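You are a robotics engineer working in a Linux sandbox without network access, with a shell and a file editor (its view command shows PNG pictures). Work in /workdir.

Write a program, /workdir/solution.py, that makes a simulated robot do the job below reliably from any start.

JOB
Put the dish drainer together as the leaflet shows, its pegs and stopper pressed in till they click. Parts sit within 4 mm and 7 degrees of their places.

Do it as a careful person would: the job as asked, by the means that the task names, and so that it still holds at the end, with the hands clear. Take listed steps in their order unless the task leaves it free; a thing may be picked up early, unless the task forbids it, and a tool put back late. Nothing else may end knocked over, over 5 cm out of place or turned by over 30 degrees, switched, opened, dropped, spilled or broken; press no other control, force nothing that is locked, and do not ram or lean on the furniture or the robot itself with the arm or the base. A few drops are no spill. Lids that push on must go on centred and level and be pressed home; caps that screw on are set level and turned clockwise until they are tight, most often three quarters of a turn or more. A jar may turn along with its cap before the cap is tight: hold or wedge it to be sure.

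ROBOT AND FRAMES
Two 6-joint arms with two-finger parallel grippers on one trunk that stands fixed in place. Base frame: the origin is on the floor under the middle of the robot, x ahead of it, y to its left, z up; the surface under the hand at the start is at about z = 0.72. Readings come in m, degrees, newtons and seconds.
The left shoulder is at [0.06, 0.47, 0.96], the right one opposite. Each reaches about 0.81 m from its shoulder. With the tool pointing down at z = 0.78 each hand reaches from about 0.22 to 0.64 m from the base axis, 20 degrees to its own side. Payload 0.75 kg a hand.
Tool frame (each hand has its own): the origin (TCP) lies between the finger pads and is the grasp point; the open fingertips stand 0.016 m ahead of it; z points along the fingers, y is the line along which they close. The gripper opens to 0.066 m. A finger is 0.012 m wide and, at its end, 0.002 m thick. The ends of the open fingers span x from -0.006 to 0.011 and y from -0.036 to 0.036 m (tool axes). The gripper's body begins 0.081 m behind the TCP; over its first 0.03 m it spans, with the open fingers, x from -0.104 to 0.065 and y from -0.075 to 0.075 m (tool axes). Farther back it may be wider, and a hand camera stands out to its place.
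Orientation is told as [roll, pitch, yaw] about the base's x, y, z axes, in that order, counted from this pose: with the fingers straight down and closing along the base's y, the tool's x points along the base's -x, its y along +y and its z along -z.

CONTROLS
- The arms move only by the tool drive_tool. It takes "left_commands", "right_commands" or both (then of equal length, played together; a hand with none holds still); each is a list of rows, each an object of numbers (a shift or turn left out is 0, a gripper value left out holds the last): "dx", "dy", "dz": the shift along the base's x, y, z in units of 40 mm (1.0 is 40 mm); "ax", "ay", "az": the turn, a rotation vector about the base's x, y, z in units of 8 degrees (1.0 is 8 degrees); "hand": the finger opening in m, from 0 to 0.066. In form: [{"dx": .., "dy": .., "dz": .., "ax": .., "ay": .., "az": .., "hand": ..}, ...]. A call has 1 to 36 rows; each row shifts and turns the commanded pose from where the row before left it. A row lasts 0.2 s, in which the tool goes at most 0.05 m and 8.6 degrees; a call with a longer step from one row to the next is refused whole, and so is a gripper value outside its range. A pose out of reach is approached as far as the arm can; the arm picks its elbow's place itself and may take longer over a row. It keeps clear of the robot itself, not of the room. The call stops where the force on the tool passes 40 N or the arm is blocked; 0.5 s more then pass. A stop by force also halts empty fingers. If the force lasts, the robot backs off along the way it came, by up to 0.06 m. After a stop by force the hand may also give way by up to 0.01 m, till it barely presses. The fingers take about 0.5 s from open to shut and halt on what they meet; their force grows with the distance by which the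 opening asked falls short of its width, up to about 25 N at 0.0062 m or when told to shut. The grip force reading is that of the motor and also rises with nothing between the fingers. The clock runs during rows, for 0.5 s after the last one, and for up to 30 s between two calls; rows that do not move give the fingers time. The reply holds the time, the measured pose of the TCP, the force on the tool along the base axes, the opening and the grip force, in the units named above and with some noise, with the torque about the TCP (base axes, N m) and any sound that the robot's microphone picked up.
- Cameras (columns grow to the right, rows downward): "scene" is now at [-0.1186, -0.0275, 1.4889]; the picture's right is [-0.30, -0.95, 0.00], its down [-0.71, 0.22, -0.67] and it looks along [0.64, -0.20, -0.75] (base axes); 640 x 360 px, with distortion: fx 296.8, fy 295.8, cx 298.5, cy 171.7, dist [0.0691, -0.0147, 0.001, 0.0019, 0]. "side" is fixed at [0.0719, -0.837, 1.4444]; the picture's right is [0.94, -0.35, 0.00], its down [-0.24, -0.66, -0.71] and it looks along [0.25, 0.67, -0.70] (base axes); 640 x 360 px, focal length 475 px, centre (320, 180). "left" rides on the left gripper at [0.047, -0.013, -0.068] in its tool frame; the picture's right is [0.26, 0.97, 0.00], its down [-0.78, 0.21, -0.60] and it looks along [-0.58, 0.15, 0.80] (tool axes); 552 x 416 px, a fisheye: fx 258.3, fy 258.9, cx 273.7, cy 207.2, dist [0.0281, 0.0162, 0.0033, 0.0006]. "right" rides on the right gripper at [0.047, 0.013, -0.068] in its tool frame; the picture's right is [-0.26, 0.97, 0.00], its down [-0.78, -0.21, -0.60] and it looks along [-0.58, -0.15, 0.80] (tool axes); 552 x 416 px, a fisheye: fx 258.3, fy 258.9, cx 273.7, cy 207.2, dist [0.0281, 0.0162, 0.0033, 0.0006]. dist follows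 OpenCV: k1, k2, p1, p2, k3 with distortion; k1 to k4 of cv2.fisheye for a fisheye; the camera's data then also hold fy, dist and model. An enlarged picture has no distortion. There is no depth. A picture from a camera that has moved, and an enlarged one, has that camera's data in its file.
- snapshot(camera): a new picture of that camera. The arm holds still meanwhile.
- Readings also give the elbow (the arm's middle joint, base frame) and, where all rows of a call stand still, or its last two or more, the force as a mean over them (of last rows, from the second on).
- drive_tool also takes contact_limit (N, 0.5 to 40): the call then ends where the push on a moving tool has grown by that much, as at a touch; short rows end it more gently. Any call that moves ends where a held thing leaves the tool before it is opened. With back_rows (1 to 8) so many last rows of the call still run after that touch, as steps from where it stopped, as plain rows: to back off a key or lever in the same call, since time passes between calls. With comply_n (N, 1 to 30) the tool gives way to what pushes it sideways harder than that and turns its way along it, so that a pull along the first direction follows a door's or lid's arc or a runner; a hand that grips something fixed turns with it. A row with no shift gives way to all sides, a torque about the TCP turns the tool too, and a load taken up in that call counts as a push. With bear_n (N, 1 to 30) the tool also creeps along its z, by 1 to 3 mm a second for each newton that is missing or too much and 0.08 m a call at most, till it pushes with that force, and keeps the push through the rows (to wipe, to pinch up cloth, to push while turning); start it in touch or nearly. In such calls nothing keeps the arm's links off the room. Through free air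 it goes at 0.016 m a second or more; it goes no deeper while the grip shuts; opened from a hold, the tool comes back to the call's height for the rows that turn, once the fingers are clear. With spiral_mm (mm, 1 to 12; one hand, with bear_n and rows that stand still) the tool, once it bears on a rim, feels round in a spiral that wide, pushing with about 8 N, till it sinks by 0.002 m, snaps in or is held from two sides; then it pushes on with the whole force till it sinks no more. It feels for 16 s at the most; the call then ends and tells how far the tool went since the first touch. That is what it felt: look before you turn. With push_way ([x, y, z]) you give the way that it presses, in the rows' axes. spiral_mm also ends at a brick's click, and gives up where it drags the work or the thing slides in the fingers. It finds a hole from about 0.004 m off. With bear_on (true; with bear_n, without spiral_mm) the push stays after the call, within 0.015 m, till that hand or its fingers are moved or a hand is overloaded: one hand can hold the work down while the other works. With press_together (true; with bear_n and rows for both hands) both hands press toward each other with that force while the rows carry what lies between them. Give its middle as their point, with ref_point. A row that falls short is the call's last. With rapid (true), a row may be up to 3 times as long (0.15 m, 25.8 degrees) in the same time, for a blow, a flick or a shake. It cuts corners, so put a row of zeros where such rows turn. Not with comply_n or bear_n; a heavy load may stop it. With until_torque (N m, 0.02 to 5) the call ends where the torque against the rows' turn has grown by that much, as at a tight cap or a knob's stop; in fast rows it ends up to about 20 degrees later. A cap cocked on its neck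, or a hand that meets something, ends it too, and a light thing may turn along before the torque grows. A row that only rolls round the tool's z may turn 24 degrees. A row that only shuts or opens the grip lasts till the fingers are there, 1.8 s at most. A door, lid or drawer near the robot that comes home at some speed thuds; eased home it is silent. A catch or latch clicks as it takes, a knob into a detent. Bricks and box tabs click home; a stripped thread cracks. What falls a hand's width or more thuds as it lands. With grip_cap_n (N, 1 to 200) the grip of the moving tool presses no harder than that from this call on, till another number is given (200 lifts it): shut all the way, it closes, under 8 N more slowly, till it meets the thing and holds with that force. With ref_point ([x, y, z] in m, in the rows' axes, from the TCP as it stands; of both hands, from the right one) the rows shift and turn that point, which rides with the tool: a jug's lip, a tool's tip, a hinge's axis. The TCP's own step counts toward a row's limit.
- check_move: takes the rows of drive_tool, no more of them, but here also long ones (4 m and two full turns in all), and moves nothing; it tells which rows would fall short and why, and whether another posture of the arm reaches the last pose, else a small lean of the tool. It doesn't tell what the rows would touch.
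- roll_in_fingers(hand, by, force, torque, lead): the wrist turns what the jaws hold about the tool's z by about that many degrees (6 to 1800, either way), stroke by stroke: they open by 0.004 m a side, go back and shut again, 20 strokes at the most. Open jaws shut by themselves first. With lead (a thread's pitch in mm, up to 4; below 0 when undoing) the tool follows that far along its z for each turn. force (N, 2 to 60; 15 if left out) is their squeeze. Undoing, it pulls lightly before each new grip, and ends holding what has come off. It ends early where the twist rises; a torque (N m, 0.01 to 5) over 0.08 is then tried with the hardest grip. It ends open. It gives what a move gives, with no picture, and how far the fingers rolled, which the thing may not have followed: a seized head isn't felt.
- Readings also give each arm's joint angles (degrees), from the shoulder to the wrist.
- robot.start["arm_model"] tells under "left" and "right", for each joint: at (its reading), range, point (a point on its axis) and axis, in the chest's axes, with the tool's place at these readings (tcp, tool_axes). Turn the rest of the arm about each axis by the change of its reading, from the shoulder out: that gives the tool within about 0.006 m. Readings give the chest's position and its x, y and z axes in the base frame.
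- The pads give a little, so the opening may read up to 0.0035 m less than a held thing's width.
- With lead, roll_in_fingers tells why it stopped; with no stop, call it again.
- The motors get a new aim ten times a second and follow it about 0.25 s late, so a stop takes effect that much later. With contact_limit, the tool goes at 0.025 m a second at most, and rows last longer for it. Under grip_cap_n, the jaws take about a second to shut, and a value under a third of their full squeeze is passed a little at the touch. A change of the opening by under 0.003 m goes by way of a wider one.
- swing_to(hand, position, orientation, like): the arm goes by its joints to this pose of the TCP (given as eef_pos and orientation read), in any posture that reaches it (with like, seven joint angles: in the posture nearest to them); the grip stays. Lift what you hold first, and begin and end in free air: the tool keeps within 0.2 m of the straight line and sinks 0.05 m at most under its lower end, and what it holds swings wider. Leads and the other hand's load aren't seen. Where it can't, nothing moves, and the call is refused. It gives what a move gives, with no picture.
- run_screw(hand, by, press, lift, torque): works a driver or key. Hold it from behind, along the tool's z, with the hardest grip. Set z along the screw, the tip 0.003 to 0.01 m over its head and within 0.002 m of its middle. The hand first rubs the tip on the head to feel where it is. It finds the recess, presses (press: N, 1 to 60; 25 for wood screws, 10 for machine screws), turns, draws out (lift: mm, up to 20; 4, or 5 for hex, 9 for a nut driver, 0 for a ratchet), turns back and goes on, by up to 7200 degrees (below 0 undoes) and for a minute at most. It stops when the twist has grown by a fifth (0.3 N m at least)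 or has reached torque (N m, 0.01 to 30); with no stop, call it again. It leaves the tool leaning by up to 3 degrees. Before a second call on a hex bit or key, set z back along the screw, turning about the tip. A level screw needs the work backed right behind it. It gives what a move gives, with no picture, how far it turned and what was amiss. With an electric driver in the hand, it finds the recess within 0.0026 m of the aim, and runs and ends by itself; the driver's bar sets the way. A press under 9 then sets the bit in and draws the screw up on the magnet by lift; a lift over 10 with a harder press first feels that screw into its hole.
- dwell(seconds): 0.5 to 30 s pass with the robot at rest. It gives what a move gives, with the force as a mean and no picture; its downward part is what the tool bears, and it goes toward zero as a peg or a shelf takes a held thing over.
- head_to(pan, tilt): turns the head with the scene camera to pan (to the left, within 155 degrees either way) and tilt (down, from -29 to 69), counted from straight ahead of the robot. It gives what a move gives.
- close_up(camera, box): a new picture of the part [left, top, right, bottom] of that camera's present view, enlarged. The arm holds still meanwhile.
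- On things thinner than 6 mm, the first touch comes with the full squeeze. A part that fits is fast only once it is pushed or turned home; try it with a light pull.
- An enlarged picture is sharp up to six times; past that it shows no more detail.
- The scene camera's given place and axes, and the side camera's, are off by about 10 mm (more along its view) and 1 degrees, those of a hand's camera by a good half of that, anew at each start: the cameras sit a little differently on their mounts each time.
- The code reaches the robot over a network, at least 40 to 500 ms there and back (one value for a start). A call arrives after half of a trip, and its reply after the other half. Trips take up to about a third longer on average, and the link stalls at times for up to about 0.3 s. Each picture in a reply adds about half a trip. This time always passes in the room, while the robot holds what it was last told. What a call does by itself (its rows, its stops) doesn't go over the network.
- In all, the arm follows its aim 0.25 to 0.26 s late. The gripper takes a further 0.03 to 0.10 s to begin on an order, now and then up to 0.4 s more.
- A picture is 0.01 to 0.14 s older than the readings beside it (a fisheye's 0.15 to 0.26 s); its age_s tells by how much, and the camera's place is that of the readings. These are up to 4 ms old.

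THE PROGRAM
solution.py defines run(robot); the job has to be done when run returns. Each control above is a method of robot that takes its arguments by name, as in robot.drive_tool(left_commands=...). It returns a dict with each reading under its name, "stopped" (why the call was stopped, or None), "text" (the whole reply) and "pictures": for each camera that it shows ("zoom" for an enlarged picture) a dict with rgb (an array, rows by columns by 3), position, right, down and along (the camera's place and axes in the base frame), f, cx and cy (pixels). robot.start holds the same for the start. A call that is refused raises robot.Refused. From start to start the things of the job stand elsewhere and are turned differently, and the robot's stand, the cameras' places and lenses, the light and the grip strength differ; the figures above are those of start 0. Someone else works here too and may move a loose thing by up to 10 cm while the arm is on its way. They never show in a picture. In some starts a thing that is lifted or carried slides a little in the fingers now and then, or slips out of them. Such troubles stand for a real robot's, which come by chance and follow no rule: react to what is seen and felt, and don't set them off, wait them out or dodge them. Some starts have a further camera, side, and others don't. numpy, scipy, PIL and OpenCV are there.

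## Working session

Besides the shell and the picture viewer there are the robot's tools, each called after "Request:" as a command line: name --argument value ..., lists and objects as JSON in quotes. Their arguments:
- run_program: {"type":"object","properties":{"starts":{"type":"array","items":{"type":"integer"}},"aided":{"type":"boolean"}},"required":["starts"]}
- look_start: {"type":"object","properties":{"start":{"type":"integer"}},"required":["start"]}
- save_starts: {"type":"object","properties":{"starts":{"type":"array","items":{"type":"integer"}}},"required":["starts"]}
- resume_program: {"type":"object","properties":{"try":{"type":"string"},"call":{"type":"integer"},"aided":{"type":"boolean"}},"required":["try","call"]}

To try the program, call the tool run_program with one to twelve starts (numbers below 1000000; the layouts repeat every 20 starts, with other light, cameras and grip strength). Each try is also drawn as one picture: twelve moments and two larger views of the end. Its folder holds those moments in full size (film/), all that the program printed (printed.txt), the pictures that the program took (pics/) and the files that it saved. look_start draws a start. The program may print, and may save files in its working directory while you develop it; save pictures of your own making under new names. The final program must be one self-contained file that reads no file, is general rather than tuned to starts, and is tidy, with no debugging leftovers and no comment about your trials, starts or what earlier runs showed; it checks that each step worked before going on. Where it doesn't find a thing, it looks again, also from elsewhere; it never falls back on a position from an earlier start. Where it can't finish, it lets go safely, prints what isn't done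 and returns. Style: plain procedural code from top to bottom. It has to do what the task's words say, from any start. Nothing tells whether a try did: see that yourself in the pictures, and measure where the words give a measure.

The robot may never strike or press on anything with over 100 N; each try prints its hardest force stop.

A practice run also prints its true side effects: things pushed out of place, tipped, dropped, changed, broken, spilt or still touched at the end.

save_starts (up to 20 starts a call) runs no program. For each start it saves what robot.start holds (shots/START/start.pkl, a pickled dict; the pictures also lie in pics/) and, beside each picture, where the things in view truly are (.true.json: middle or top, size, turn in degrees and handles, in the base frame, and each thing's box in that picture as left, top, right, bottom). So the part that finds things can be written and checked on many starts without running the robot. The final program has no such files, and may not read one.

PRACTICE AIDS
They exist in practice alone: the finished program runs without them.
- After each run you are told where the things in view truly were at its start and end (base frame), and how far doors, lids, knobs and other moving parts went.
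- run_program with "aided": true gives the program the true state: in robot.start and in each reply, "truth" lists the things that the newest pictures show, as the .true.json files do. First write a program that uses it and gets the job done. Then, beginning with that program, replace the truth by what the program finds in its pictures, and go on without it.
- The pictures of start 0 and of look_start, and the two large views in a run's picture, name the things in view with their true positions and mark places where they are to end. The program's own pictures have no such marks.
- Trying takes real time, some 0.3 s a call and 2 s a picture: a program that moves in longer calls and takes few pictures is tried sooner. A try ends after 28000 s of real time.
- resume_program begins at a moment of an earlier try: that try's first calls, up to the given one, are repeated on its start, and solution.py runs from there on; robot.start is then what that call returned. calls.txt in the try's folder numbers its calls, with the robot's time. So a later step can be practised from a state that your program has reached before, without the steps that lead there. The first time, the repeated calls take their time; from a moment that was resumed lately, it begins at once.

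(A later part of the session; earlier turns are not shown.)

```bash
cd /workdir; cat src/f_belief.py src/h_plan.py
```

```text
# ---------------------------------------------------------------- what the program believes
# The poses of the robot, its cameras and the parts, and the errors of the arms' readings, are
# the unknowns of one Kalman filter that every picture corrects.

VALUES, SLOTS, PARTS, FIXTURES = {}, {}, {}, []
DRIFT = np.array([.25, .25, .3, .5, .5, .5]) * DEG


def pose_spread(shift, turn, lever=(0, 0, 0)):
    """The root of a pose's covariance, where it turns about a point at lever from its origin."""
    root = spread(np.broadcast_to(shift, 3) * MM, np.broadcast_to(turn, 3) * DEG)
    root[:3] += np.cross(lever, root[3:].T).T
    return root


def doubt(name, root):
    STATE['cov'][SLOTS[name], SLOTS[name]] += root @ root.T


def believe(name, value, root):
    """Sets an unknown afresh."""
    if name not in SLOTS:
        cov = STATE.get('cov', np.zeros((0, 0)))
        SLOTS[name] = slice(len(cov), len(cov) + len(root))
        STATE['cov'] = np.pad(cov, (0, len(root)))
    VALUES[name] = value
    STATE['cov'][SLOTS[name]] = STATE['cov'][:, SLOTS[name]] = 0
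    doubt(name, root)


def corrected(x):
    values = dict(VALUES)
    for name, slot in SLOTS.items():
        if x[slot].any():
            values[name] = nudged(values[name], x[slot]) if values[name].ndim == 2 else values[name] + x[slot]
    return values


def start_beliefs(start):
    take_readings(start)
    believe('robot', np.eye(4), pose_spread(0, 0))
    believe('scene camera', np.eye(4), pose_spread(12, 1.2))
    for hand in HANDS:
        mount = inv(chain(hand, ARMS[hand]['q'])[0]) @ camera_pose(start['pictures'][hand])
        ARMS[hand].update(mount=mount, learnt=np.zeros((2, 6)), looked=ARMS[hand]['q'], holds=None)
        believe(hand + ' camera', mount, pose_spread(4.5, .6))
        believe(hand + ' tool', np.eye(4), pose_spread(3, 1.2))
        believe(hand + ' joints', np.zeros(12), spread(np.array([1.2, 1, 1.2, 3, 2.5, 2.5, 0, .08, .15, 1.5, 1.5, 0]) * DEG))
        believe(hand + ' drift', np.zeros(6), spread(DRIFT))


def joint_errors(hand, q, values):
    joints = values[hand + ' joints']
    return joints[:6] + joints[6:] * loads(hand, q) + values[hand + ' drift']


def arm_poses(hand, q=None, values=VALUES):
    """Where the tool and the forearm truly are when the joints read q."""
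    q = ARMS[hand]['q'] if q is None else q
    tool, forearm = chain(hand, q + joint_errors(hand, q, values))[:2]
    return values['robot'] @ tool @ values[hand + ' tool'], values['robot'] @ forearm


def tool_pose(hand, q=None):
    return arm_poses(hand, q)[0]


def joints_for(hand, T):
    """The readings at which the tool truly is at T; of many poses at once, less exactly."""
    true = solve_joints(hand, inv(VALUES['robot']) @ T @ inv(VALUES[hand + ' tool']))
    if true.ndim > 1:
        return true - joint_errors(hand, ARMS[hand]['q'], VALUES)
    return true - joint_errors(hand, true - joint_errors(hand, true, VALUES), VALUES)


def holder_of(name):
    return next((hand for hand in HANDS if ARMS[hand]['holds'] == name), None)


def place(name):
    """A part's pose in the world. While it is held, its unknown is its pose in the hand."""
    hand = holder_of(name)
    return tool_pose(hand) @ VALUES[name] if hand else VALUES[name]


def hand_bodies(hand, tool, opening):
    bodies = {f'{hand} finger {side}': (FINGERS[side], tool @ pose(EY * side * opening / 2)) for side in (1, -1)}
    return {**bodies, hand + ' palm': (PALMS[hand], tool)}


def world(values=VALUES):
    """The pose of each camera, and the shape and pose of each body."""
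    cameras = dict(scene=values['robot'] @ STATE['head'] @ values['scene camera'])
    bodies = dict(tray=(SHAPES['tray'], np.eye(4)), board=(BOARD, np.eye(4)))
    bodies.update({f'holder {i}': fixture for i, fixture in enumerate(FIXTURES)})
    bodies.update({name: (SHAPES[part['kind']], values[name]) for name, part in PARTS.items() if part['known']})
    for hand in HANDS:
        tool, forearm = arm_poses(hand, values=values)
        cameras[hand] = tool @ values[hand + ' camera']
        bodies.update(hand_bodies(hand, tool, ARMS[hand]['opening']))
        bodies[hand + ' forearm'] = FOREARM, forearm
        name = ARMS[hand]['holds']
        if name:
            bodies[name] = bodies[name][0], tool @ values[name]
    return cameras, bodies


def let_time_pass():
    """The readings' errors change as the joints move, and no picture is quite exact."""
    for hand in HANDS:
        arm, slot = ARMS[hand], SLOTS[hand + ' drift']
        moved = abs(arm['q'] - arm['looked'])
        kept = np.exp(-(moved + .25 * moved.max()) / (20 * DEG))
        VALUES[hand + ' drift'] = VALUES[hand + ' drift'] * kept
        STATE['cov'][slot] *= kept[:, None]
        STATE['cov'][:, slot] *= kept
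        doubt(hand + ' drift', spread(np.hypot(DRIFT * np.sqrt(1 - kept ** 2), .01 * DEG)))
        doubt(hand + ' camera', pose_spread(.03, .02))
        arm['looked'] = arm['q']
    doubt('scene camera', pose_spread(.03, .003))


def take_picture(camera, points=None):
    """A picture of a camera, enlarged round the given points of the world."""
    full = STATE['robot'].start['pictures'][camera]
    size = np.array(full['rgb'].shape[1::-1])
    low, high = np.zeros(2), size
    if points is not None:
        uv = np.clip(project(full, apply(inv(world()[0][camera]), points)), 0, size)
        half = np.clip(np.ptp(uv, axis=0) / 2 + 5, size / 12, size / 2)
        middle = np.clip((uv.min(0) + uv.max(0)) / 2, half, size - half)
        low, high = middle - half, middle + half
    if camera != 'scene' and ((high - low) / size).max() > .7:
        pic = STATE['robot'].snapshot(camera=camera)['pictures'][camera]
    else:
        frame = [int(v) for v in (*low, *high)]
        pic = STATE['robot'].close_up(camera=camera, box=frame)['pictures']['zoom']
    if camera != 'scene':
        ARMS[camera]['q'] = solve_joints(camera, camera_pose(pic) @ inv(ARMS[camera]['mount']))
    return dict(pic, camera=camera)


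def setting(pics, names):
    """The scene as a function of the unknowns, and the root of that share of their covariance which shows in it."""
    def scene(x):
        cameras, bodies = world(corrected(x))
        return ([cameras[pic['camera']] for pic in pics],
                [bodies[name] for name in names] + [body for name, body in bodies.items() if name not in names])

    def poses(x):
        cameras, bodies = scene(x)
        return [inv(camera) @ T for camera in cameras for _, T in bodies[:len(names)]]

    cov = STATE['cov']
    now = poses(np.zeros(len(cov)))
    H = np.zeros((6 * len(now), len(cov)))
    hands = {pic['camera'] for pic in pics} | {holder_of(name) for name in names}
    for name, slot in SLOTS.items():
        if name == 'robot' or name in names or name.split()[0] in hands:
            for i in range(slot.start, slot.stop):
                moved = poses(1e-5 * (np.arange(len(cov)) == i))
                H[:, i] = np.concatenate([difference(a, b) for a, b in zip(moved, now)]) / 1e-5
    H *= np.tile([1, 1, 1, .1, .1, .1], len(now))[:, None]
    variances, axes = np.linalg.eigh(H @ cov @ H.T)
    keep = variances > (.02 * MM) ** 2
    return scene, cov @ H.T @ axes[:, keep] / np.sqrt(variances[keep])


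def match(pics, names):
    """Fits the named bodies to the pictures: all at once and, if that goes badly, one after the other."""
    scene, root = setting(pics, names)
    wanted = list(range(len(names)))
    best = fit(pics, scene, root, wanted)
    if min(best['share'].values()) < .75 and len(pics) * len(names) > 1:
        x, narrowed = np.zeros(len(root)), root
        for k in wanted:
            for i, pic in enumerate(pics):
                def single(dx):
                    cameras, bodies = scene(x + dx)
                    return cameras[i:i + 1], bodies
                step = fit([pic], single, narrowed, [k])
                if step['share'][k] > .5 and step['good'][k] > 25:
                    x, narrowed = x + step['x'], step['root']
        best = max(best, fit(pics, scene, root, wanted, False, x), key=lambda r: sum(r['good'].values()))
    return dict(best, before=root)


def accept(result):
    VALUES.update(corrected(result['x']))
    cov = STATE['cov'] - result['before'] @ result['before'].T + result['root'] @ result['root'].T
    STATE['cov'] = (cov + cov.T) / 2


def absorb(pics, names, least=.5):
    """Corrects the beliefs by the pictures. Gives the names of the bodies that were clearly seen."""
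    let_time_pass()
    while names:
        result = match(pics, names)
        merit = [result['share'][k] * min(1, result['good'][k] / 20) for k in range(len(names))]
        if min(merit) >= least:
            accept(result)
            return names
        names = [name for k, name in enumerate(names) if k != np.argmin(merit)]
    return []


def look(cameras, names, points, least=.5):
    return absorb([take_picture(camera, points) for camera in cameras], names, least)


# ---------------------------------------------------------------- ways to hold the parts

def grips(point, closing, approach, depth, width, gap, cost):
    """The two grips, with the hand either way round, whose pads meet point at depth along the tool's z."""
    rows = []
    for y in (unit(closing), -unit(closing)):
        R = np.c_[np.cross(y, approach), y, approach]
        T = pose(np.array(point) * MM - R @ [1 * MM, 0, depth * MM], R)
        rows.append(dict(T=T, point=np.array(point) * MM, width=width * MM,
                         opening=min((width + 2 * gap) * MM, WIDE), cost=cost))
    return rows


def leaning(axis, tilt):
    return rot(np.multiply(axis, tilt * DEG)) @ -EZ


def round_grips(places, tilts):
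    rows = []
    for a in np.arange(24) * 15 * DEG:
        across = about(2, a) @ EY
        for height, width, gap, depth, cost in places:
            for tilt in tilts:
                rows += grips((0, 0, height), across, leaning(across, tilt), depth, width, gap, cost + (tilt / 45) ** 2)
    return rows


def all_grips(kind):
    rows = []
    if kind == 'stopper':
        rows = round_grips([(19, 14.8, 8, 9, 0)], (0, 12, 24, 36)) + round_grips([(21, 15, 8, 11, .5)], (48, 60, 72, 84))
    if kind == 'peg':
        rows = round_grips([(112, 13.9, 8, 4, 0)], (0, 15, 30, 40, 50, 60, 75, 90))
        rows += round_grips([(z, 11.6, 8, 4, .6) for z in (92, 72)], (40, 50, 60, 75, 90))
        rows += round_grips([(50, 11.6, 8, 4, .6)], (60, 90, 120))
    if kind == 'rail':
        for y in range(-90, 91, 15):
            for tilt in range(-50, 51, 10):
                rows += grips((0, y, 12.5 + abs(tilt) / 14), EX, leaning(EX, tilt), 16, 24, 8,
                              (y / 45) ** 2 + (tilt / 40) ** 2)
    if kind == 'hoop':
        for roll in range(-50, 51, 10):
            for pitch in range(-50, 51, 10):
                approach = rot(EX * roll * DEG) @ leaning(EY, pitch)
                for x in (-12, 0, 12):
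                    rows += grips((x, 0, 95), np.cross(approach, EX), approach, 7, 5, 8,
                                  (roll / 35) ** 2 + (pitch / 35) ** 2 + (x / 20) ** 2)
    if kind == 'cup':
        for tilt in range(-60, 61, 10):
            cost = (tilt / 40) ** 2
            for x in (-30, -15, 0, 15, 30):
                rows += grips((x, 0, 76), EY, leaning(EY, tilt), 16, 56, 5, cost + (x / 30) ** 2)
            for side in (1, -1):
                for x in (-25, 25):
                    rows += grips((x, 26.65 * side, 80), EY, leaning(EY, tilt), 16, 2.7, 7, cost + 1.5)
                rows += grips((48.65 * side, 0, 82), EX, leaning(EX, tilt), 16, 2.7, 7, cost + 2.5)
    if kind == 'divider':
        for tilt in range(-70, 71, 10):
            for y in (-12, 0, 12):
                rows += grips((0, y, 98 + abs(tilt) / 20), EX, leaning(EX, tilt), 16, 2.7, 8,
                              (tilt / 40) ** 2 + (y / 25) ** 2)
            rows += grips((0, 0, 88), EY, leaning(EY, tilt), 14, 49, 7, (tilt / 40) ** 2 + 2.5)
    return [g for g in rows if clearance(PALMS['left'], apply(inv(g['T']), SHAPES[kind]['cloud'])).min() > 4 * MM]


GRIPS = {kind: all_grips(kind) for kind in SHAPES if kind != 'tray'}
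ROUND = 'stopper', 'peg'
BACK = 45 * MM


def alike(kind, T):
    """The poses in which a part looks the same as at T."""
    n = 24 if kind in ROUND else 2
    return np.array([T @ turned(EZ * 2 * np.pi * k / n) for k in range(n)])


def backed(T, distance):
    return T @ pose(-EZ * distance)


def raised(T, height):
    return pose(EZ * height) @ T


# ---------------------------------------------------------------- keeping clear of things

def cloud_of(bodies):
    return np.vstack([apply(T, body['cloud']) for body, T in bodies])


def obstacles(*left_out):
    """Points on all bodies but the large flat ones and those whose names begin with the given words."""
    bodies = world()[1]
    return cloud_of(b for name, b in bodies.items() if not f'{name} '.startswith(tuple(f'{w} ' for w in ('board', *left_out))))


def gap_between(bodies, cloud, far=.03):
    """The least distance from these bodies to a cloud of points, the table, the board and the leaflet."""
    gap = far
    for body, T in bodies:
        middle = apply(T, body['centres'].mean(0))
        radius = (np.linalg.norm(body['centres'] - body['centres'].mean(0), axis=1) + body['radii']).max()
        near = cloud[((cloud - middle) ** 2).sum(1) < (radius + far) ** 2]
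        if len(near):
            gap = min(gap, clearance(body, apply(inv(T), near), far).min())
    corners = np.vstack([apply(T, body['points'][::len(body['points']) // 40 + 1]) for body, T in bodies])
    return min(gap, clearance(SURROUNDINGS, corners, far).min())


def hand_gap(hand, tool, opening, cloud):
    """How much room a hand has at a pose; its body needs more than its fingers."""
    *fingers, palm = hand_bodies(hand, tool, opening).values()
    gap = gap_between([palm], cloud) - 4 * MM
    return gap if gap < 0 else min(gap, gap_between(fingers, cloud))


def strain(hand, tools):
    """A cost that grows near the joints' limits and is endless beyond them."""
    q = joints_for(hand, tools)
    room = np.minimum(q - LOWEST, (HIGHEST - q)) / (np.array([20, 15, 22, 50, 20, 25]) * DEG)
    return np.where(room.min(-1) < 0, np.inf, 2 * (np.clip(1 - room, 0, 1) ** 2).sum(-1) + .03 * q[..., 5] ** 2)


def station(hand, held, poses, rise, cloud):
    """A place where a part is taken or left: the cost of each grip in each of its poses there."""
    tools = np.asarray(poses)[None] @ np.array([g['T'] for g in held])[:, None]
    cost = strain(hand, tools) + .3 * (strain(hand, raised(tools, rise)) + strain(hand, backed(tools, BACK)))
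    return dict(hand=hand, grips=held, poses=poses, tools=tools, cost=cost, rise=rise, cloud=cloud, checked={})


def crowding(place_, g, k):
    tool, grip = place_['tools'][g, k], place_['grips'][g]
    key = (tool * 1e4).round().astype(int).tobytes(), grip['opening']
    if key not in place_['checked']:
        gap = np.inf
        for T in (tool, backed(tool, BACK / 2), backed(tool, BACK), raised(tool, place_['rise'])):
            if gap > MM:
                gap = min(gap, hand_gap(place_['hand'], T, grip['opening'], place_['cloud']))
        place_['checked'][key] = max(0, 6 * MM / gap - 1) * .7 if gap > MM else np.inf
    return place_['checked'][key]


def best_pose(place_, g):
    """The cost and the index of the best pose for one grip at a station."""
    best = np.inf, 0
    for k in np.argsort(place_['cost'][g]):
        if place_['cost'][g, k] >= best[0]:
            break
        best = min(best, (place_['cost'][g, k] + crowding(place_, g, k), k))
    return best


def best_grips(stations, most=1, limit=30.0):
    """The cheapest grips that work at all these stations, as (cost, index)."""
    own = np.array([g['cost'] for g in stations[0]['grips']])
    bound = own + sum(s['cost'].min(1) for s in stations)
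    found = []
    for g in np.argsort(bound):
        if bound[g] >= (found[most - 1][0] if len(found) >= most else limit):
            break
        cost = own[g]
        for s in stations:
            cost += best_pose(s, g)[0] if cost < limit else 0
        if cost < limit:
            found = sorted(found + [(cost, g)])
    return found[:most]


def moving_bodies(hand, q, opening):
    tool, forearm = arm_poses(hand, q)
    bodies = [*hand_bodies(hand, tool, opening).values(), (FOREARM, forearm)]
    name = ARMS[hand]['holds']
    return bodies + ([(SHAPES[PARTS[name]['kind']], tool @ VALUES[name])] if name else [])


def find_path(hand, goal, opening):
    """Joint angles by way of which the arm gets to goal without touching anything."""
    start, cloud = ARMS[hand]['q'], obstacles(hand, ARMS[hand]['holds'])
    ends = [(tool_pose(hand, q)[:3, 3], gap_between(moving_bodies(hand, q, opening), cloud)) for q in (start, goal)]

    def is_free(a, b):
        n = int(abs((b - a) * [3, 3, 2, 1, 1.3, .7]).max() / (4 * DEG)) + 2
        for t in RNG.permutation(n) + 1:
            bodies = moving_bodies(hand, a + (b - a) * t / n, opening)
            need = min([22 * MM] + [gap - 1.5 * MM + .12 * np.linalg.norm(bodies[2][1][:3, 3] - p) for p, gap in ends])
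            if gap_between(bodies, cloud) < need:
                return False
        return True

    def lifted(q, height):
        """Straight up, or else by the shoulder and the elbow."""
        straight = joints_for(hand, raised(tool_pose(hand, q), height))
        fits = ((straight > LOWEST) & (straight < HIGHEST)).all() and abs(straight - q).max() < 1
        return straight if fits else q + height * np.array([0, -2.6, 1.2, 0, .6, 0])

    routes = [[]] + [[lifted((start + goal) / 2, h)] for h in (.04, .08)]
    routes += [[lifted(start, a), lifted(goal, b)] for a, b in
               sorted(((a, b) for a in (0, .04, .08, .13, .19) for b in (0, .04, .08, .13, .19)), key=sum)[1:]]
    for _ in range(150):
        vias = [lifted(q, RNG.uniform(0, .2)) for q in (start, goal)]
        routes.append([vias[0], np.mean(vias, 0) + RNG.normal([0, -15, 10, 0, 0, 0], 15) * DEG, vias[1]])
    for vias in routes:
        points = [start, *(np.clip(q, LOWEST, HIGHEST) for q in vias), goal]
        if all(is_free(a, b) for a, b in zip(points, points[1:])):
            return points
    raise Trouble(f'no free way for the {hand} arm')


def travel(hand, goal, opening=None):
    """Takes the tool to a pose, round whatever is in the way."""
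    points = find_path(hand, joints_for(hand, goal), max(opening or 0, ARMS[hand]['opening']))
    pace = .8 if ARMS[hand]['holds'] else 1.2
    follow(hand, np.vstack([joint_line(hand, a, b, pace) for a, b in zip(points, points[1:])
                            if abs(a - b).max() > 1e-4]), opening)


def straight_line(hand, start, goal, step):
    d = difference(goal, start)
    n = int(max(np.linalg.norm(d[:3]), np.linalg.norm(d[3:]) * .12) / step) + 1
    path = np.array([joints_for(hand, nudged(start, d * (k + 1) / n)) for k in range(n)])
    if (path[:, 2] < KINK + 3 * DEG).any() or abs(np.diff(np.vstack([joints_for(hand, start), path]), axis=0)).max() > .4:
        raise Trouble(f'the {hand} arm cannot reach there')
    return path


def glide(hand, goal, step=8 * MM, **options):
    """Takes the tool to a pose in a straight line."""
    return follow(hand, straight_line(hand, tool_pose(hand), goal, step), **options)


def rest_pose(hand):
    return VALUES['robot'] @ pose([.33, .6 * SIDE[hand], 1.05], DOWN)


def park(hand):
    if np.linalg.norm(difference(tool_pose(hand), rest_pose(hand))[:3]) > .04:
        travel(hand, rest_pose(hand), None if ARMS[hand]['holds'] else WIDE)


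def busy_space(hand, tools):
    """Points on an arm at the poses that it is about to take."""
    return cloud_of(body for T in tools for body in moving_bodies(hand, joints_for(hand, T), WIDE))


def make_way(hand, tools):
    """Parks the other arm if it is near these poses of this one."""
    other = OTHER[hand]
    bodies, cloud = moving_bodies(other, ARMS[other]['q'], WIDE), busy_space(hand, tools)
    if min(clearance(body, apply(inv(T), cloud), .08).min() for body, T in bodies) < .07:
        park(other)


def watch(hand, points, tool):
    """Puts this hand's camera where it sees the points from the side, while the other hand works at tool."""
    other, middle = OTHER[hand], points.mean(0)
    busy, cloud = busy_space(other, [tool, raised(tool, .05), tool_pose(other)]), obstacles(*HANDS, ARMS[other]['holds'])
    screens = [b for name, b in world()[1].items() if name.split()[0] not in HANDS and name != ARMS[other]['holds']]
    screens += moving_bodies(other, joints_for(other, tool), ARMS[other]['opening'])[:4]
    head = world()[0]['scene'][:3, 3]
    tools = [tool_pose(hand)]
    for heading in np.arange(0, 360, 15) * DEG:
        for slope in np.array([30, 42, 55]) * DEG:
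            for roll in np.arange(4) * 90 * DEG:
                R = about(2, heading) @ about(1, np.pi / 2 + slope) @ about(2, roll)
                tools += [pose(middle - R[:, 2] * d, R) @ inv(VALUES[hand + ' camera']) for d in (.27, .34, .42)]
    tools = np.array(tools)
    cameras = tools @ VALUES[hand + ' camera']
    sight = middle - cameras[:, :3, 3]
    cost = (strain(hand, tools) + 4 * (unit(sight) @ unit(middle - head)) ** 2 + 4 * np.linalg.norm(sight, axis=1)
            + 30 * (1 - (unit(sight) * cameras[:, :3, 2]).sum(1)) ** 1.5 + 1.0 * (np.arange(len(tools)) > 0))
    best = np.inf, None
    for k in np.argsort(cost):
        if cost[k] >= best[0]:
            break
        bodies = moving_bodies(hand, joints_for(hand, tools[k]), WIDE)
        if gap_between(bodies, cloud) < .028 or min(clearance(b, apply(inv(T), busy), .08).min() for b, T in bodies) < .07:
            continue
        hidden = sum(blocked(b, apply(inv(T), cameras[k, :3, 3]), apply(inv(T), points), .98, MM)
                     for b, T in screens + bodies[:2])
        best = min(best, (cost[k] + 5 * (hidden > 0).mean(), k))
    if best[1] is None:
        park(hand)
    elif best[1]:
        travel(hand, tools[best[1]], WIDE)
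    return best[1] is not None
```

```bash
cd /workdir; cat src/i_act.py src/z_dev.py exp3.py lk.py dev.py simstart.py
```

```text
# ---------------------------------------------------------------- handling the parts

# For each kind of part: how far it goes down from its first touch, how far it must come up out
# of its holder, and the points on its lower end that have to find their way in.
FITS = dict(stopper=dict(depth=7 * MM, lift=25 * MM, feet=[[0, 0, 0]]),
            rail=dict(depth=13.5 * MM - FLOOR, lift=25 * MM, feet=[[0, .11, 0], [0, -.11, 0]]),
            hoop=dict(depth=17 * MM, lift=32 * MM, feet=[[.05, 0, 0], [-.05, 0, 0]]),
            peg=dict(depth=20 * MM, lift=32 * MM, feet=[[0, 0, 0]]),
            cup=dict(depth=18.9 * MM - FLOOR, lift=25 * MM, feet=[[.05, 0, 0], [-.05, 0, 0]]),
            divider=dict(depth=92 * MM, lift=32 * MM, feet=[[0, .024, 0], [0, -.024, 0]]))


def kind_of(name):
    return PARTS[name]['kind']


def corners(name, margin=0.0, T=None):
    """The corners of a box round a part."""
    points = SHAPES[kind_of(name)]['points']
    return apply(place(name) if T is None else T,
                 box((points.min(0) + points.max(0)) / 2, np.ptp(points, axis=0) + 2 * margin))


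def part_spread(name, shift, turn, point=None):
    """Doubt about a part's pose, in the frame of its unknown; a round part's spin doesn't matter."""
    T = VALUES[name]
    point = SHAPES[kind_of(name)]['points'].mean(0) if point is None else point
    turns = np.broadcast_to(turn, 3) * [1, 1, kind_of(name) not in ROUND]
    return np.kron(np.eye(2), T[:3, :3]) @ pose_spread(shift, turns, point)


def nearest_alike(kind, goal, T):
    """That pose of a part at its goal which is turned most nearly as T is."""
    if kind in ROUND:
        return pose(goal[:3, 3], turn_between(T[:3, 2], goal[:3, 2]) @ T[:3, :3])
    return max(alike(kind, goal), key=lambda U: U[:3, 0] @ T[:3, 0])


def set_fingers(hand, opening):
    rows = [dict(hand=float(opening))] + [dict(dz=0.0)] * 2
    return take_readings(STATE['robot'].drive_tool(**{hand + '_commands': rows}))


def peck(hand, goal, way, distance, step=2 * MM, free=True):
    """Goes to a pose from some distance along way, so that every joint takes up its play before the end."""
    start = shifted(goal, way * distance)
    path = straight_line(hand, start, goal, step)
    change = path[-1] - joints_for(hand, start)
    slack = np.where(change > 0, 1, -1) * np.maximum(.35 * DEG - abs(change), 0)
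    first = joints_for(hand, start) - slack
    clear = joints_for(hand, shifted(tool_pose(hand), way * max(0, (start - tool_pose(hand))[:3, 3] @ way)))
    path = path - np.outer(np.clip(1 - np.arange(1, len(path) + 1) / (.5 * len(path)), 0, 1), slack)
    return follow(hand, np.vstack([(ARMS[hand]['q'] + clear) / 2, clear, first, first, path]), free=free)


def see_part(name, cameras, also=(), margin=25 * MM, points=None):
    """Looks at a part; if it isn't quite where it should be, with more doubt about it."""
    pics = [take_picture(camera, corners(name, margin) if points is None else points) for camera in cameras]
    hand = holder_of(name)
    for shift, turn in ((0, 0), (2.5, 5), (6, 10)):
        doubt(name, part_spread(name, shift, turn, ARMS[hand]['grip']['point'] if hand else None))
        if name in absorb(pics, [*also, name]):
            return
    raise Trouble(f'the {name} is not where it was')


def check_held(hand):
    arm = ARMS[hand]
    if not -5 * MM < arm['opening'] - arm['grip']['width'] < 3 * MM or arm['opening'] < .8 * MM:
        raise Trouble(f"the {arm['holds']} is not in the {hand} hand")


def pick_up(hand, name, grip):
    def target():
        return place(name) @ grip['T']

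    make_way(hand, [target(), backed(target(), BACK)])
    travel(hand, backed(target(), BACK), grip['opening'])
    see_part(name, [hand, 'scene'])
    glide(hand, backed(target(), 22 * MM))
    see_part(name, [hand])
    for _ in range(3):
        peck(hand, target(), -target()[:3, 2], 20 * MM, 4 * MM)
        see_part(name, [hand])
        miss = difference(inv(target()) @ tool_pose(hand), np.eye(4))
        say('grasp miss', miss[:3] / MM, miss[3:] / DEG)
        if np.linalg.norm(miss[:3]) < 2 * MM and np.linalg.norm(miss[3:]) < 2 * DEG:
            break
    in_hand = inv(tool_pose(hand)) @ place(name)
    r = set_fingers(hand, 0)
    say('closed', ARMS[hand]['opening'], grip['width'], r[hand + '_finger_force'])
    ARMS[hand].update(holds=name, grip=grip)
    VALUES[name] = shifted(in_hand, -EY * apply(in_hand, grip['point'])[1])
    believe(name, VALUES[name], part_spread(name, 1, 2.5, grip['point']))
    check_held(hand)
    glide(hand, raised(tool_pose(hand), FITS[kind_of(name)]['lift']), 4 * MM)
    check_held(hand)


def offset(name, goal):
    """How far each foot of a part is from where it would be at the goal."""
    feet, T = FITS[kind_of(name)]['feet'], place(name)
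    return apply(T, feet) - apply(nearest_alike(kind_of(name), goal, T), feet)


def let_go(hand):
    arm = ARMS[hand]
    name, T = arm['holds'], place(arm['holds'])
    set_fingers(hand, arm['grip']['opening'])
    arm['holds'] = None
    VALUES[name] = T
    believe(name, T, part_spread(name, 1.2, 2))
    glide(hand, backed(tool_pose(hand), BACK), 6 * MM)


def push(hand, goal, force, rows=6):
    """Bears down with about this force while the tool is aimed at goal."""
    q0, q = ARMS[hand]['q'], joints_for(hand, goal)
    extra = jacobian(hand, q)[2] * -force / STIFFNESS
    way = np.sign(q - q0 + extra) * (abs(q - q0 + extra) > .1 * DEG)
    aims = [q0 + (q - q0 + extra) * t + lead(hand, q, way) for t in np.arange(1, rows + 1) / rows]
    text = send(hand, aims + aims[-1:] * 2)
    say('push', force, [l for l in text.split('\n') if hand + '_contact' in l or 'sound' in l.lower() or 'click' in l.lower() or 'hear' in l.lower()], difference(tool_pose(hand), goal) / np.r_[[MM] * 3, [DEG] * 3])
    send(hand, [ARMS[hand]['q'] + lead(hand, ARMS[hand]['q'], 0)] * 2)
    return text


def insert(hand, name, goal, partners):
    kind = kind_of(name)
    depth, feet = FITS[kind]['depth'], FITS[kind]['feet']

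    def tool_at(height):
        return raised(nearest_alike(kind, goal, place(name)), height) @ inv(VALUES[name])

    def have_a_look():
        check_held(hand)
        mouth = apply(raised(goal, depth), feet)
        points = np.vstack([corners(name, 8 * MM)] + [box(p, (.06, .06, .02)) for p in mouth])
        see_part(name, cameras, partners, points=points)
        say('offset', (offset(name, goal) - [0, 0, depth]).ravel() / MM, 'tilt', place(name)[:2, 2] / DEG)

    hover = raised(goal, depth + 15 * MM) @ inv(VALUES[name])
    spots = np.vstack([apply(raised(goal, depth + 4 * MM), feet) + d for d in box((0, 0, 0), (.02, .02, .004))])
    cameras = [hand, 'scene'] + [OTHER[hand]] * watch(OTHER[hand], spots, hover)
    travel(hand, hover)
    doubt(name, part_spread(name, .7, 1.5, ARMS[hand]['grip']['point']))
    have_a_look()
    peck(hand, tool_at(depth + 4 * MM), EZ, 8 * MM)
    for attempt in range(12):
        if attempt % 3 == 0:
            doubt(name, part_spread(name, .2, .5, ARMS[hand]['grip']['point']))
            have_a_look()
        text = peck(hand, tool_at(depth - 5 * MM), EZ, 11 * MM, 1.5 * MM, False)
        say('peck', (offset(name, goal) - [0, 0, depth]).ravel() / MM, 'tilt', place(name)[:2, 2] / DEG, text.split('\n')[-1][:80])
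        if offset(name, goal)[:, 2].max() < depth - 3 * MM:
            break
        if attempt % 3 == 2:
            doubt(name, part_spread(name, .2, .5, ARMS[hand]['grip']['point']))
            have_a_look()
            glide(hand, raised(tool_pose(hand), 5 * MM), 2 * MM)
    doubt(name, part_spread(name, .2, .5, ARMS[hand]['grip']['point']))
    have_a_look()
    text = glide(hand, tool_at(-2 * MM), 2.5 * MM, free=False)
    say('down', offset(name, goal).ravel() / MM, text.split('\n')[-1][:80])
    for force in (6, 12, 20) if kind in ROUND else (3,):
        text = push(hand, tool_at(-MM), force)
        say('after', offset(name, goal).ravel() / MM)
        if 'click' in text:
            break
    doubt(name, part_spread(name, 1, 1, ARMS[hand]['grip']['point']))
    have_a_look()
    let_go(hand)
    see_part(name, cameras, partners)
    say('END', name, offset(name, goal).ravel() / MM, 'tilt', place(name)[:2, 2] / DEG)


# ---- development hooks
import pickle, time, os, sys
np.set_printoptions(precision=2, suppress=True, linewidth=220)
DEV = dict(n=0, pics=0, calls=0, log=[], t0=time.process_time(), clock=0)
class Spy:
    def __init__(s, r): s.r = r; s.start = r.start; s.Refused = r.Refused
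    def __getattr__(s, n):
        def f(**kw):
            r = getattr(s.r, n)(**kw); DEV['calls'] += 1
            if 'clock' in r: DEV['clock'] = r['clock']
            if 'truth' in r: DEV['truth'] = r['truth']
            for p in r.get('pictures', {}).values(): DEV['pics'] += 1; p['no'] = DEV['pics']
            DEV['log'].append((n, kw, {k: v for k, v in r.items() if k != 'pictures'}))
            return r
        return f
def say(*a): print(f"[{DEV['calls']} {DEV['clock']:.0f}s]", *a, flush=True)
def devstate():
    return dict(V=dict(VALUES), S=dict(SLOTS), P=PARTS, F=[([k for k in HOLDERS if HOLDERS[k] is s][0], T) for s, T in FIXTURES], A=ARMS,
                ST={k: v for k, v in STATE.items() if k not in ('robot', 'survey', 'first survey')})
def devload(d):
    for a, b in ((VALUES, d['V']), (SLOTS, d['S']), (PARTS, d['P']), (ARMS, d['A'])): a.clear(); a.update(b)
    STATE.update(d['ST']); FIXTURES[:] = [(HOLDERS[k], T) for k, T in d['F']]
def meta(p): return {k: v for k, v in p.items() if k not in ('rgb', 'smooth') and not isinstance(k, tuple)}
_absorb, _match, _follow = absorb, match, follow
def match(pics, names):
    r = _match(pics, names); DEV['res'].append((names, r)); return r
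def absorb(pics, names, *a, **k):
    DEV['n'] += 1; DEV['res'] = []; t0 = time.process_time()
    if DEV.get('save', True):
        os.makedirs('looks', exist_ok=True)
        jp = [cv2.imencode('.jpg', np.ascontiguousarray(p['rgb'][:, :, ::-1]), [1, 97, cv2.IMWRITE_JPEG_SAMPLING_FACTOR, cv2.IMWRITE_JPEG_SAMPLING_FACTOR_444])[1] for p in pics]
        import zlib
        open(f"looks/{DEV['n']}.pkl", 'wb').write(zlib.compress(pickle.dumps(dict(devstate(), pics=[meta(p) for p in pics], jp=jp, names=names)), 1))
    before = {h: tool_pose(h) for h in HANDS}
    out = _absorb(pics, names, *a, **k)
    n, r = DEV['res'][0]
    s = ' '.join(f"{pics[t['view']]['camera'][0]}:{n[t['thing']].replace(' ','')}={t['good'].sum()}/{len(t['good'])}" for t in r['terms'])
    d = ' '.join(f"{h[0]}{np.linalg.norm(x[:3]) / MM:.1f}mm/{np.linalg.norm(x[3:]) / DEG:.2f}" for h in HANDS for x in [difference(tool_pose(h), before[h])] if any(p['camera'] == h for p in pics))
    say(f"L{DEV['n']}", s, f"odd {r['odd']:.1f}", d, '' if out == names else f'SEEN {out}', f'{time.process_time() - t0:.1f}s')
    DEV['log'].append(('look', DEV['n'], {h: (ARMS[h]['q'], joint_errors(h, ARMS[h]['q'], VALUES), tool_pose(h)) for h in HANDS}))
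    DEV['res'] = []
    return out
def follow(hand, path, *a, **k):
    q0 = ARMS[hand]['q']; l = ARMS[hand]['learnt'].copy(); out = _follow(hand, path, *a, **k)
    DEV['log'].append(('follow', hand, (q0, np.array(path), ARMS[hand]['q'], l)))
    return out
_run = run
def run(robot):
    try: _run(Spy(robot))
    finally:
        pickle.dump(DEV['log'], open('log.pkl', 'wb')); say('cpu', round(time.process_time() - DEV['t0']))


def survey_picture():
    view = STATE['robot'].start['pictures']['scene']
    spots = [(int(view['cx']) - 262 + 125 * i, int(view['cy']) - 118 + 78 * j) for j in range(3) for i in range(4)]
    tiles = [STATE['robot'].close_up(camera='scene', box=[l, t, l + 149, t + 84])['pictures']['zoom'] for l, t in spots]
    return dict(mosaic(tiles), camera='scene')


def calibrate(hand):
    s = SIDE[hand]
    for p, yaw, tilt, w in (((-.12, .17, .17), 0, 0, 66), ((-.1, .12, .16), 40, 20, 40), ((-.03, .12, .17), -50, 25, 18)):
        travel(hand, pose(np.multiply(p, [1, s, 1]), about(2, -50 * s * DEG) @ about(1, -tilt * DEG) @ about(2, yaw * s * DEG) @ DOWN), w * MM)
        pic = take_picture(hand)
        absorb([pic], [hand + ' finger 1', hand + ' finger -1'])
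        absorb([pic], ['tray'])
    park(hand)


KIND = {'bamboo rail': ('rail', 12), 'plate hoop': ('hoop', 49), 'glass peg': ('peg', 62), 'cup divider': ('divider', 56), 'cutlery cup': ('cup', 47.5), 'drain stopper': ('stopper', 14.4)}


def run(robot):
    STATE['robot'] = robot
    start_beliefs(robot.start)
    for hand in HANDS:
        swing(hand, solve_joints(hand, pose([.33, .6 * SIDE[hand], 1.05], DOWN)))
    robot.head_to(pan=-3, tilt=52)
    m = survey_picture()
    STATE['head'] = camera_pose(m)
    th = {(t['name'], tuple(t['centre'])): t for t in DEV['truth'] + robot.start['truth']}.values()
    B = np.add([t['centre'] for t in th if t['name'] == 'cup divider'][0], [.05, .245, 0]); B[2] = .73
    believe('robot', pose(-B), pose_spread((8, 8, 2), (.15, .15, .5)))
    absorb([m], ['tray'])
    del m
    for t in th:
        if t['name'] in KIND:
            k, z = KIND[t['name']]; n = f"{k} {sum(p['kind'] == k for p in PARTS.values()) + 1}"
            T = pose(t['centre'] - B, about(2, t['yaw'] * DEG + (np.pi / 2 if k in ('rail', 'divider', 'cup') else 0))) @ pose([0, 0, -z * MM])
            PARTS[n] = dict(kind=k, known=True); VALUES[n] = T; believe(n, T, part_spread(n, 1, 2))
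            if k in HOLDERS: FIXTURES.append((HOLDERS[k], T))
    for hand in HANDS:
        calibrate(hand)
    done = []
    def goals():
        yield 'stopper', pose([*DRAIN, .006]), ['tray']
        for c in CHANNELS[::-1]: yield 'rail', pose([*c, FLOOR]), ['tray']
        rails = [n for n in done if 'rail' in n]
        for y in HOLES[:2]: yield 'hoop', pose(np.mean([apply(nearest_alike('rail', place(n), np.eye(4)), [0, y, .007]) for n in rails], 0)), ['tray'] + rails
        for c in SOCKETS[1::-1]: yield 'peg', pose([*c, .005]), ['tray']
        yield 'cup', pose([*RECESS, FLOOR]), ['tray']
        yield 'divider', place('cup 1') @ pose([0, 0, .003]), ['tray', 'cup 1']
    for kind, G, partners in goals():
        best = (30, None)
        for h in HANDS:
            for n in PARTS:
                if kind_of(n) == kind and n not in done:
                    cl = obstacles(*HANDS, n); b = station(h, GRIPS[kind], alike(kind, G), FITS[kind]['depth'] + .015, cl)
                    r = best_grips([station(h, GRIPS[kind], [place(n)], .03, cl), b], 1, best[0])
                    if r: best = (r[0][0], h, n, GRIPS[kind][r[0][1]], b['poses'][best_pose(b, r[0][1])[1]])
        cost, h, n, g, G = best
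        say('=====', n, h, round(cost, 2), g['point'], g['T'][:3, 2])
        try:
            pick_up(h, n, g)
            insert(h, n, G, partners)
        except Trouble as e:
            say('TROUBLE', e)
            if ARMS[h]['holds']: let_go(h)
        done.append(n)
        say([(t['centre'] - B) / MM for t in DEV['truth'] if KIND.get(t['name'], [0])[0] == kind and np.linalg.norm((t['centre'] - B - G[:3, 3])[:2]) < .03])
    for h in HANDS: park(h)
# python lk.py RUN n1 n2 ... : redo logged looks and draw them
from dev import *
import zlib
def run(r): pass
use(*[f[4] for f in sorted(glob.glob('src/[a-y]_*.py'))],'z')
DEV['save']=False
def load(runname,n):
    d=pickle.loads(zlib.decompress(open(glob.glob(f'/workdir/runs/{runname}*')[0]+f'/looks/{n}.pkl','rb').read()));devload(d)
    return [dict(p,rgb=cv2.imdecode(j,1)[:,:,::-1].copy()) for p,j in zip(d['pics'],d['jp'])],d['names']
def redo(runname,n,W=640):
    pics,names=load(runname,n);DEV['n']=n-1;keep=[]
    global _match
    m0=_match
    def m(p,nm): r=m0(p,nm);keep.append(r);return r
    _match=m;absorb(pics,names);_match=m0
    ims=[]
    for p in pics:
        s=min(W/p['rgb'].shape[1],W*.75/p['rgb'].shape[0]) if p['rgb'].shape[1]<900 else 1
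        im=draw(p,keep[0]['terms'],s);cv2.putText(im,f"{n} {p['camera']}",(3,14),0,.5,(0,255,255),1);ims.append(im)
    return ims
if __name__=='__main__':
    ims=[i for n in sys.argv[2:] for i in redo(sys.argv[1],int(n))]
    show(ims,min(3,len(ims)))
import glob,sys,time
import numpy as np
np.set_printoptions(precision=2,suppress=True,linewidth=200)
from ld import *
import truthlib
def use(*names):
    g=sys._getframe(1).f_globals
    for n in names:
        f=glob.glob(f'/workdir/src/{n}_*.py')[0]; exec(compile(open(f).read(),f,'exec'),g)
def draw(pic,terms,s=1):
    im=cv2.resize(np.ascontiguousarray(pic['rgb'][:,:,::-1]),None,fx=s,fy=s,interpolation=cv2.INTER_CUBIC)
    for t in terms:
        if t['pic'] is pic:
            for i,u in enumerate(t['uv']):
                g=t['good'][i] if 'good' in t else True
                if 'miss' in t: u=u+t['normal'][i]*(t['offset'][i]-t['miss'][i])
                cv2.circle(im,tuple(np.round(((u+.5)*s-.5)*4).astype(int).tolist()),3,(0,255,0) if g else (0,0,255),-1,cv2.LINE_AA,2)
    return im
def show(ims,cols=2,scale=1): mont(ims,cols,'/workdir/pics/a.png',scale)
# offline world from truth, for planner tests
from dev import *
def run(r): pass
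use(*[f[4] for f in sorted(glob.glob('src/[a-y]_*.py'))],'z')
KIND={'bamboo rail':('rail',12),'plate hoop':('hoop',49),'glass peg':('peg',62),'cup divider':('divider',56),'cutlery cup':('cup',47.5),'drain stopper':('stopper',14.4)}
def offline(i):
    s=pickle.load(open(f'shots/{i}/start.pkl','rb'));th=truthlib.things(i)
    for d in (VALUES,SLOTS,PARTS,STATE): d.clear()
    FIXTURES.clear();start_beliefs(s);STATE['head']=camera_pose(s['pictures']['scene'])
    B=np.add([t['centre'] for t in th if t['name']=='cup divider'][0],[.05,.245,0]);B[2]=.73
    VALUES['robot']=pose(-B)
    for h in HANDS: ARMS[h]['q']=joints_for(h,rest_pose(h))
    for t in th:
        if t['name'] in KIND:
            k,z=KIND[t['name']];n=f"{k} {sum(p['kind']==k for p in PARTS.values())+1}"
            R=about(2,t['yaw']*DEG+(np.pi/2 if k in('rail','divider','cup') else 0))
            if t['tilt']>20: R=R@about(0,t['tilt']*DEG)
            T=pose(t['centre']-B,R)@pose([0,0,-z*MM]);PARTS[n]=dict(kind=k,known=True);believe(n,T,pose_spread(1,1))
            if k in HOLDERS: FIXTURES.append((HOLDERS[k],T))
    return B
```

View /workdir/runs/015_start1/film.png

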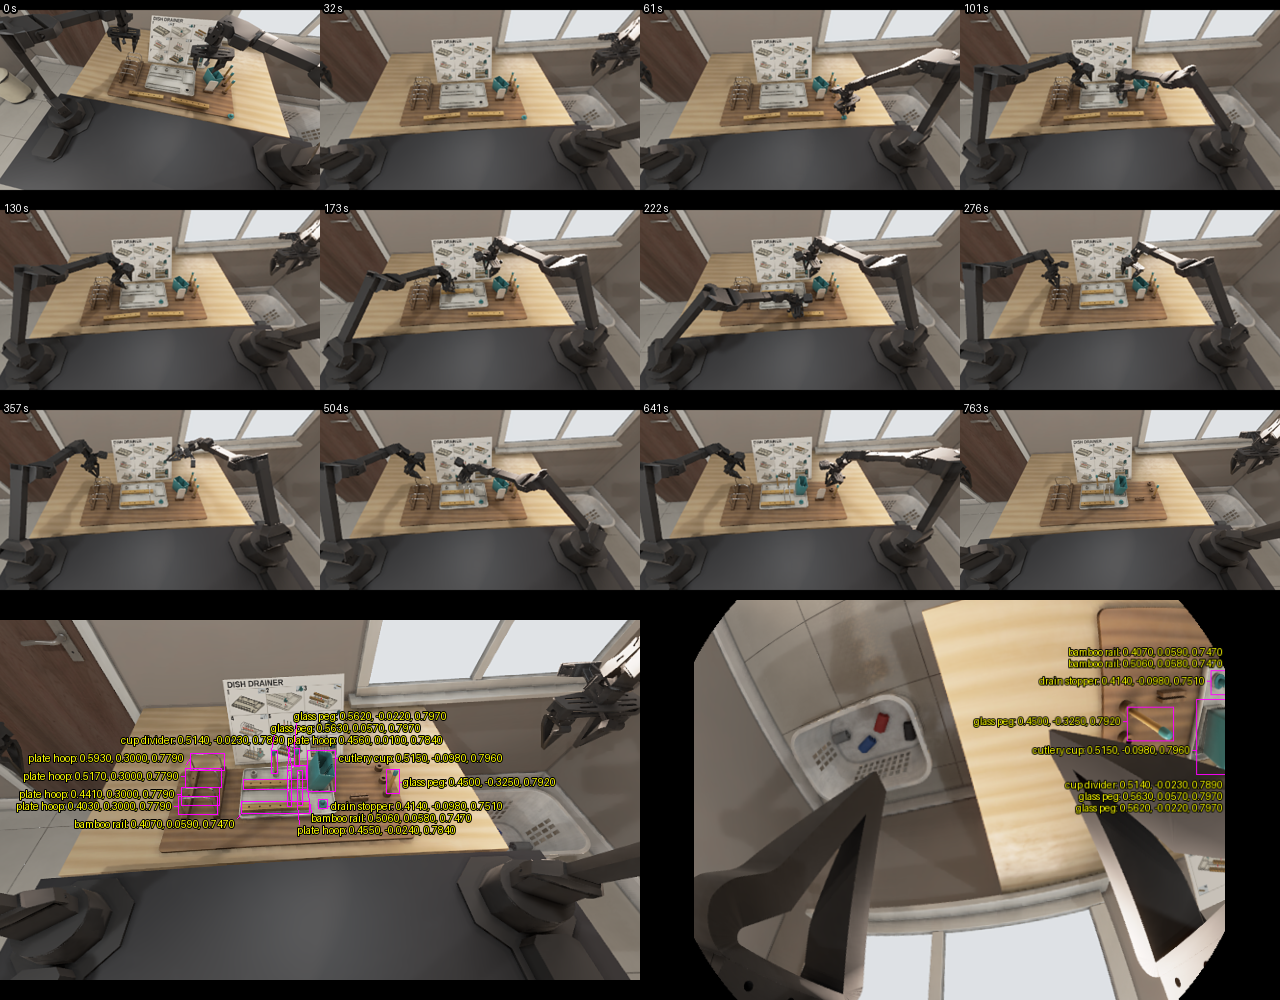

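```bash
cd /workdir; python lk.py 015 80 82 83 | cut -c1-200; grep -n "snap" -B3 -A3 runs/015_start1/calls.txt | cut -c1-300 | head -20
```

```text
[0 0s] L80 r:cup1=193/350 s:cup1=235/286 odd 1.9 r0.9mm/0.84  2.3s
[0 0s] L82 r:cup1=201/330 odd 1.1 r0.5mm/0.19  0.3s
[0 0s] L83 r:tray=65/143 r:cup1=195/327 s:tray=89/311 s:cup1=62/187 l:tray=76/171 l:cup1=168/308 odd 7.0 l0.0mm/0.00 r0.8mm/0.42 SEEN [] 6.4s
14-14 7.1 s close_up
15-15 7.2 s close_up
16-16 17.7 s drive_tool
17:17 17.8 s snapshot
18-18 21.3 s drive_tool
19:19 21.4 s snapshot
20-20 26.2 s drive_tool
21:21 26.3 s snapshot
22-22 32.3 s drive_tool
23-23 38.0 s drive_tool
24:24 38.1 s snapshot
25-25 42.2 s drive_tool
26:26 42.3 s snapshot
27-27 47.1 s drive_tool
28:28 47.2 s snapshot
29-29 53.4 s drive_tool
30-30 58.1 s drive_tool
31-31 58.2 s close_up
32-32 58.4 s close_up
33-33 60.8 s drive_tool
```

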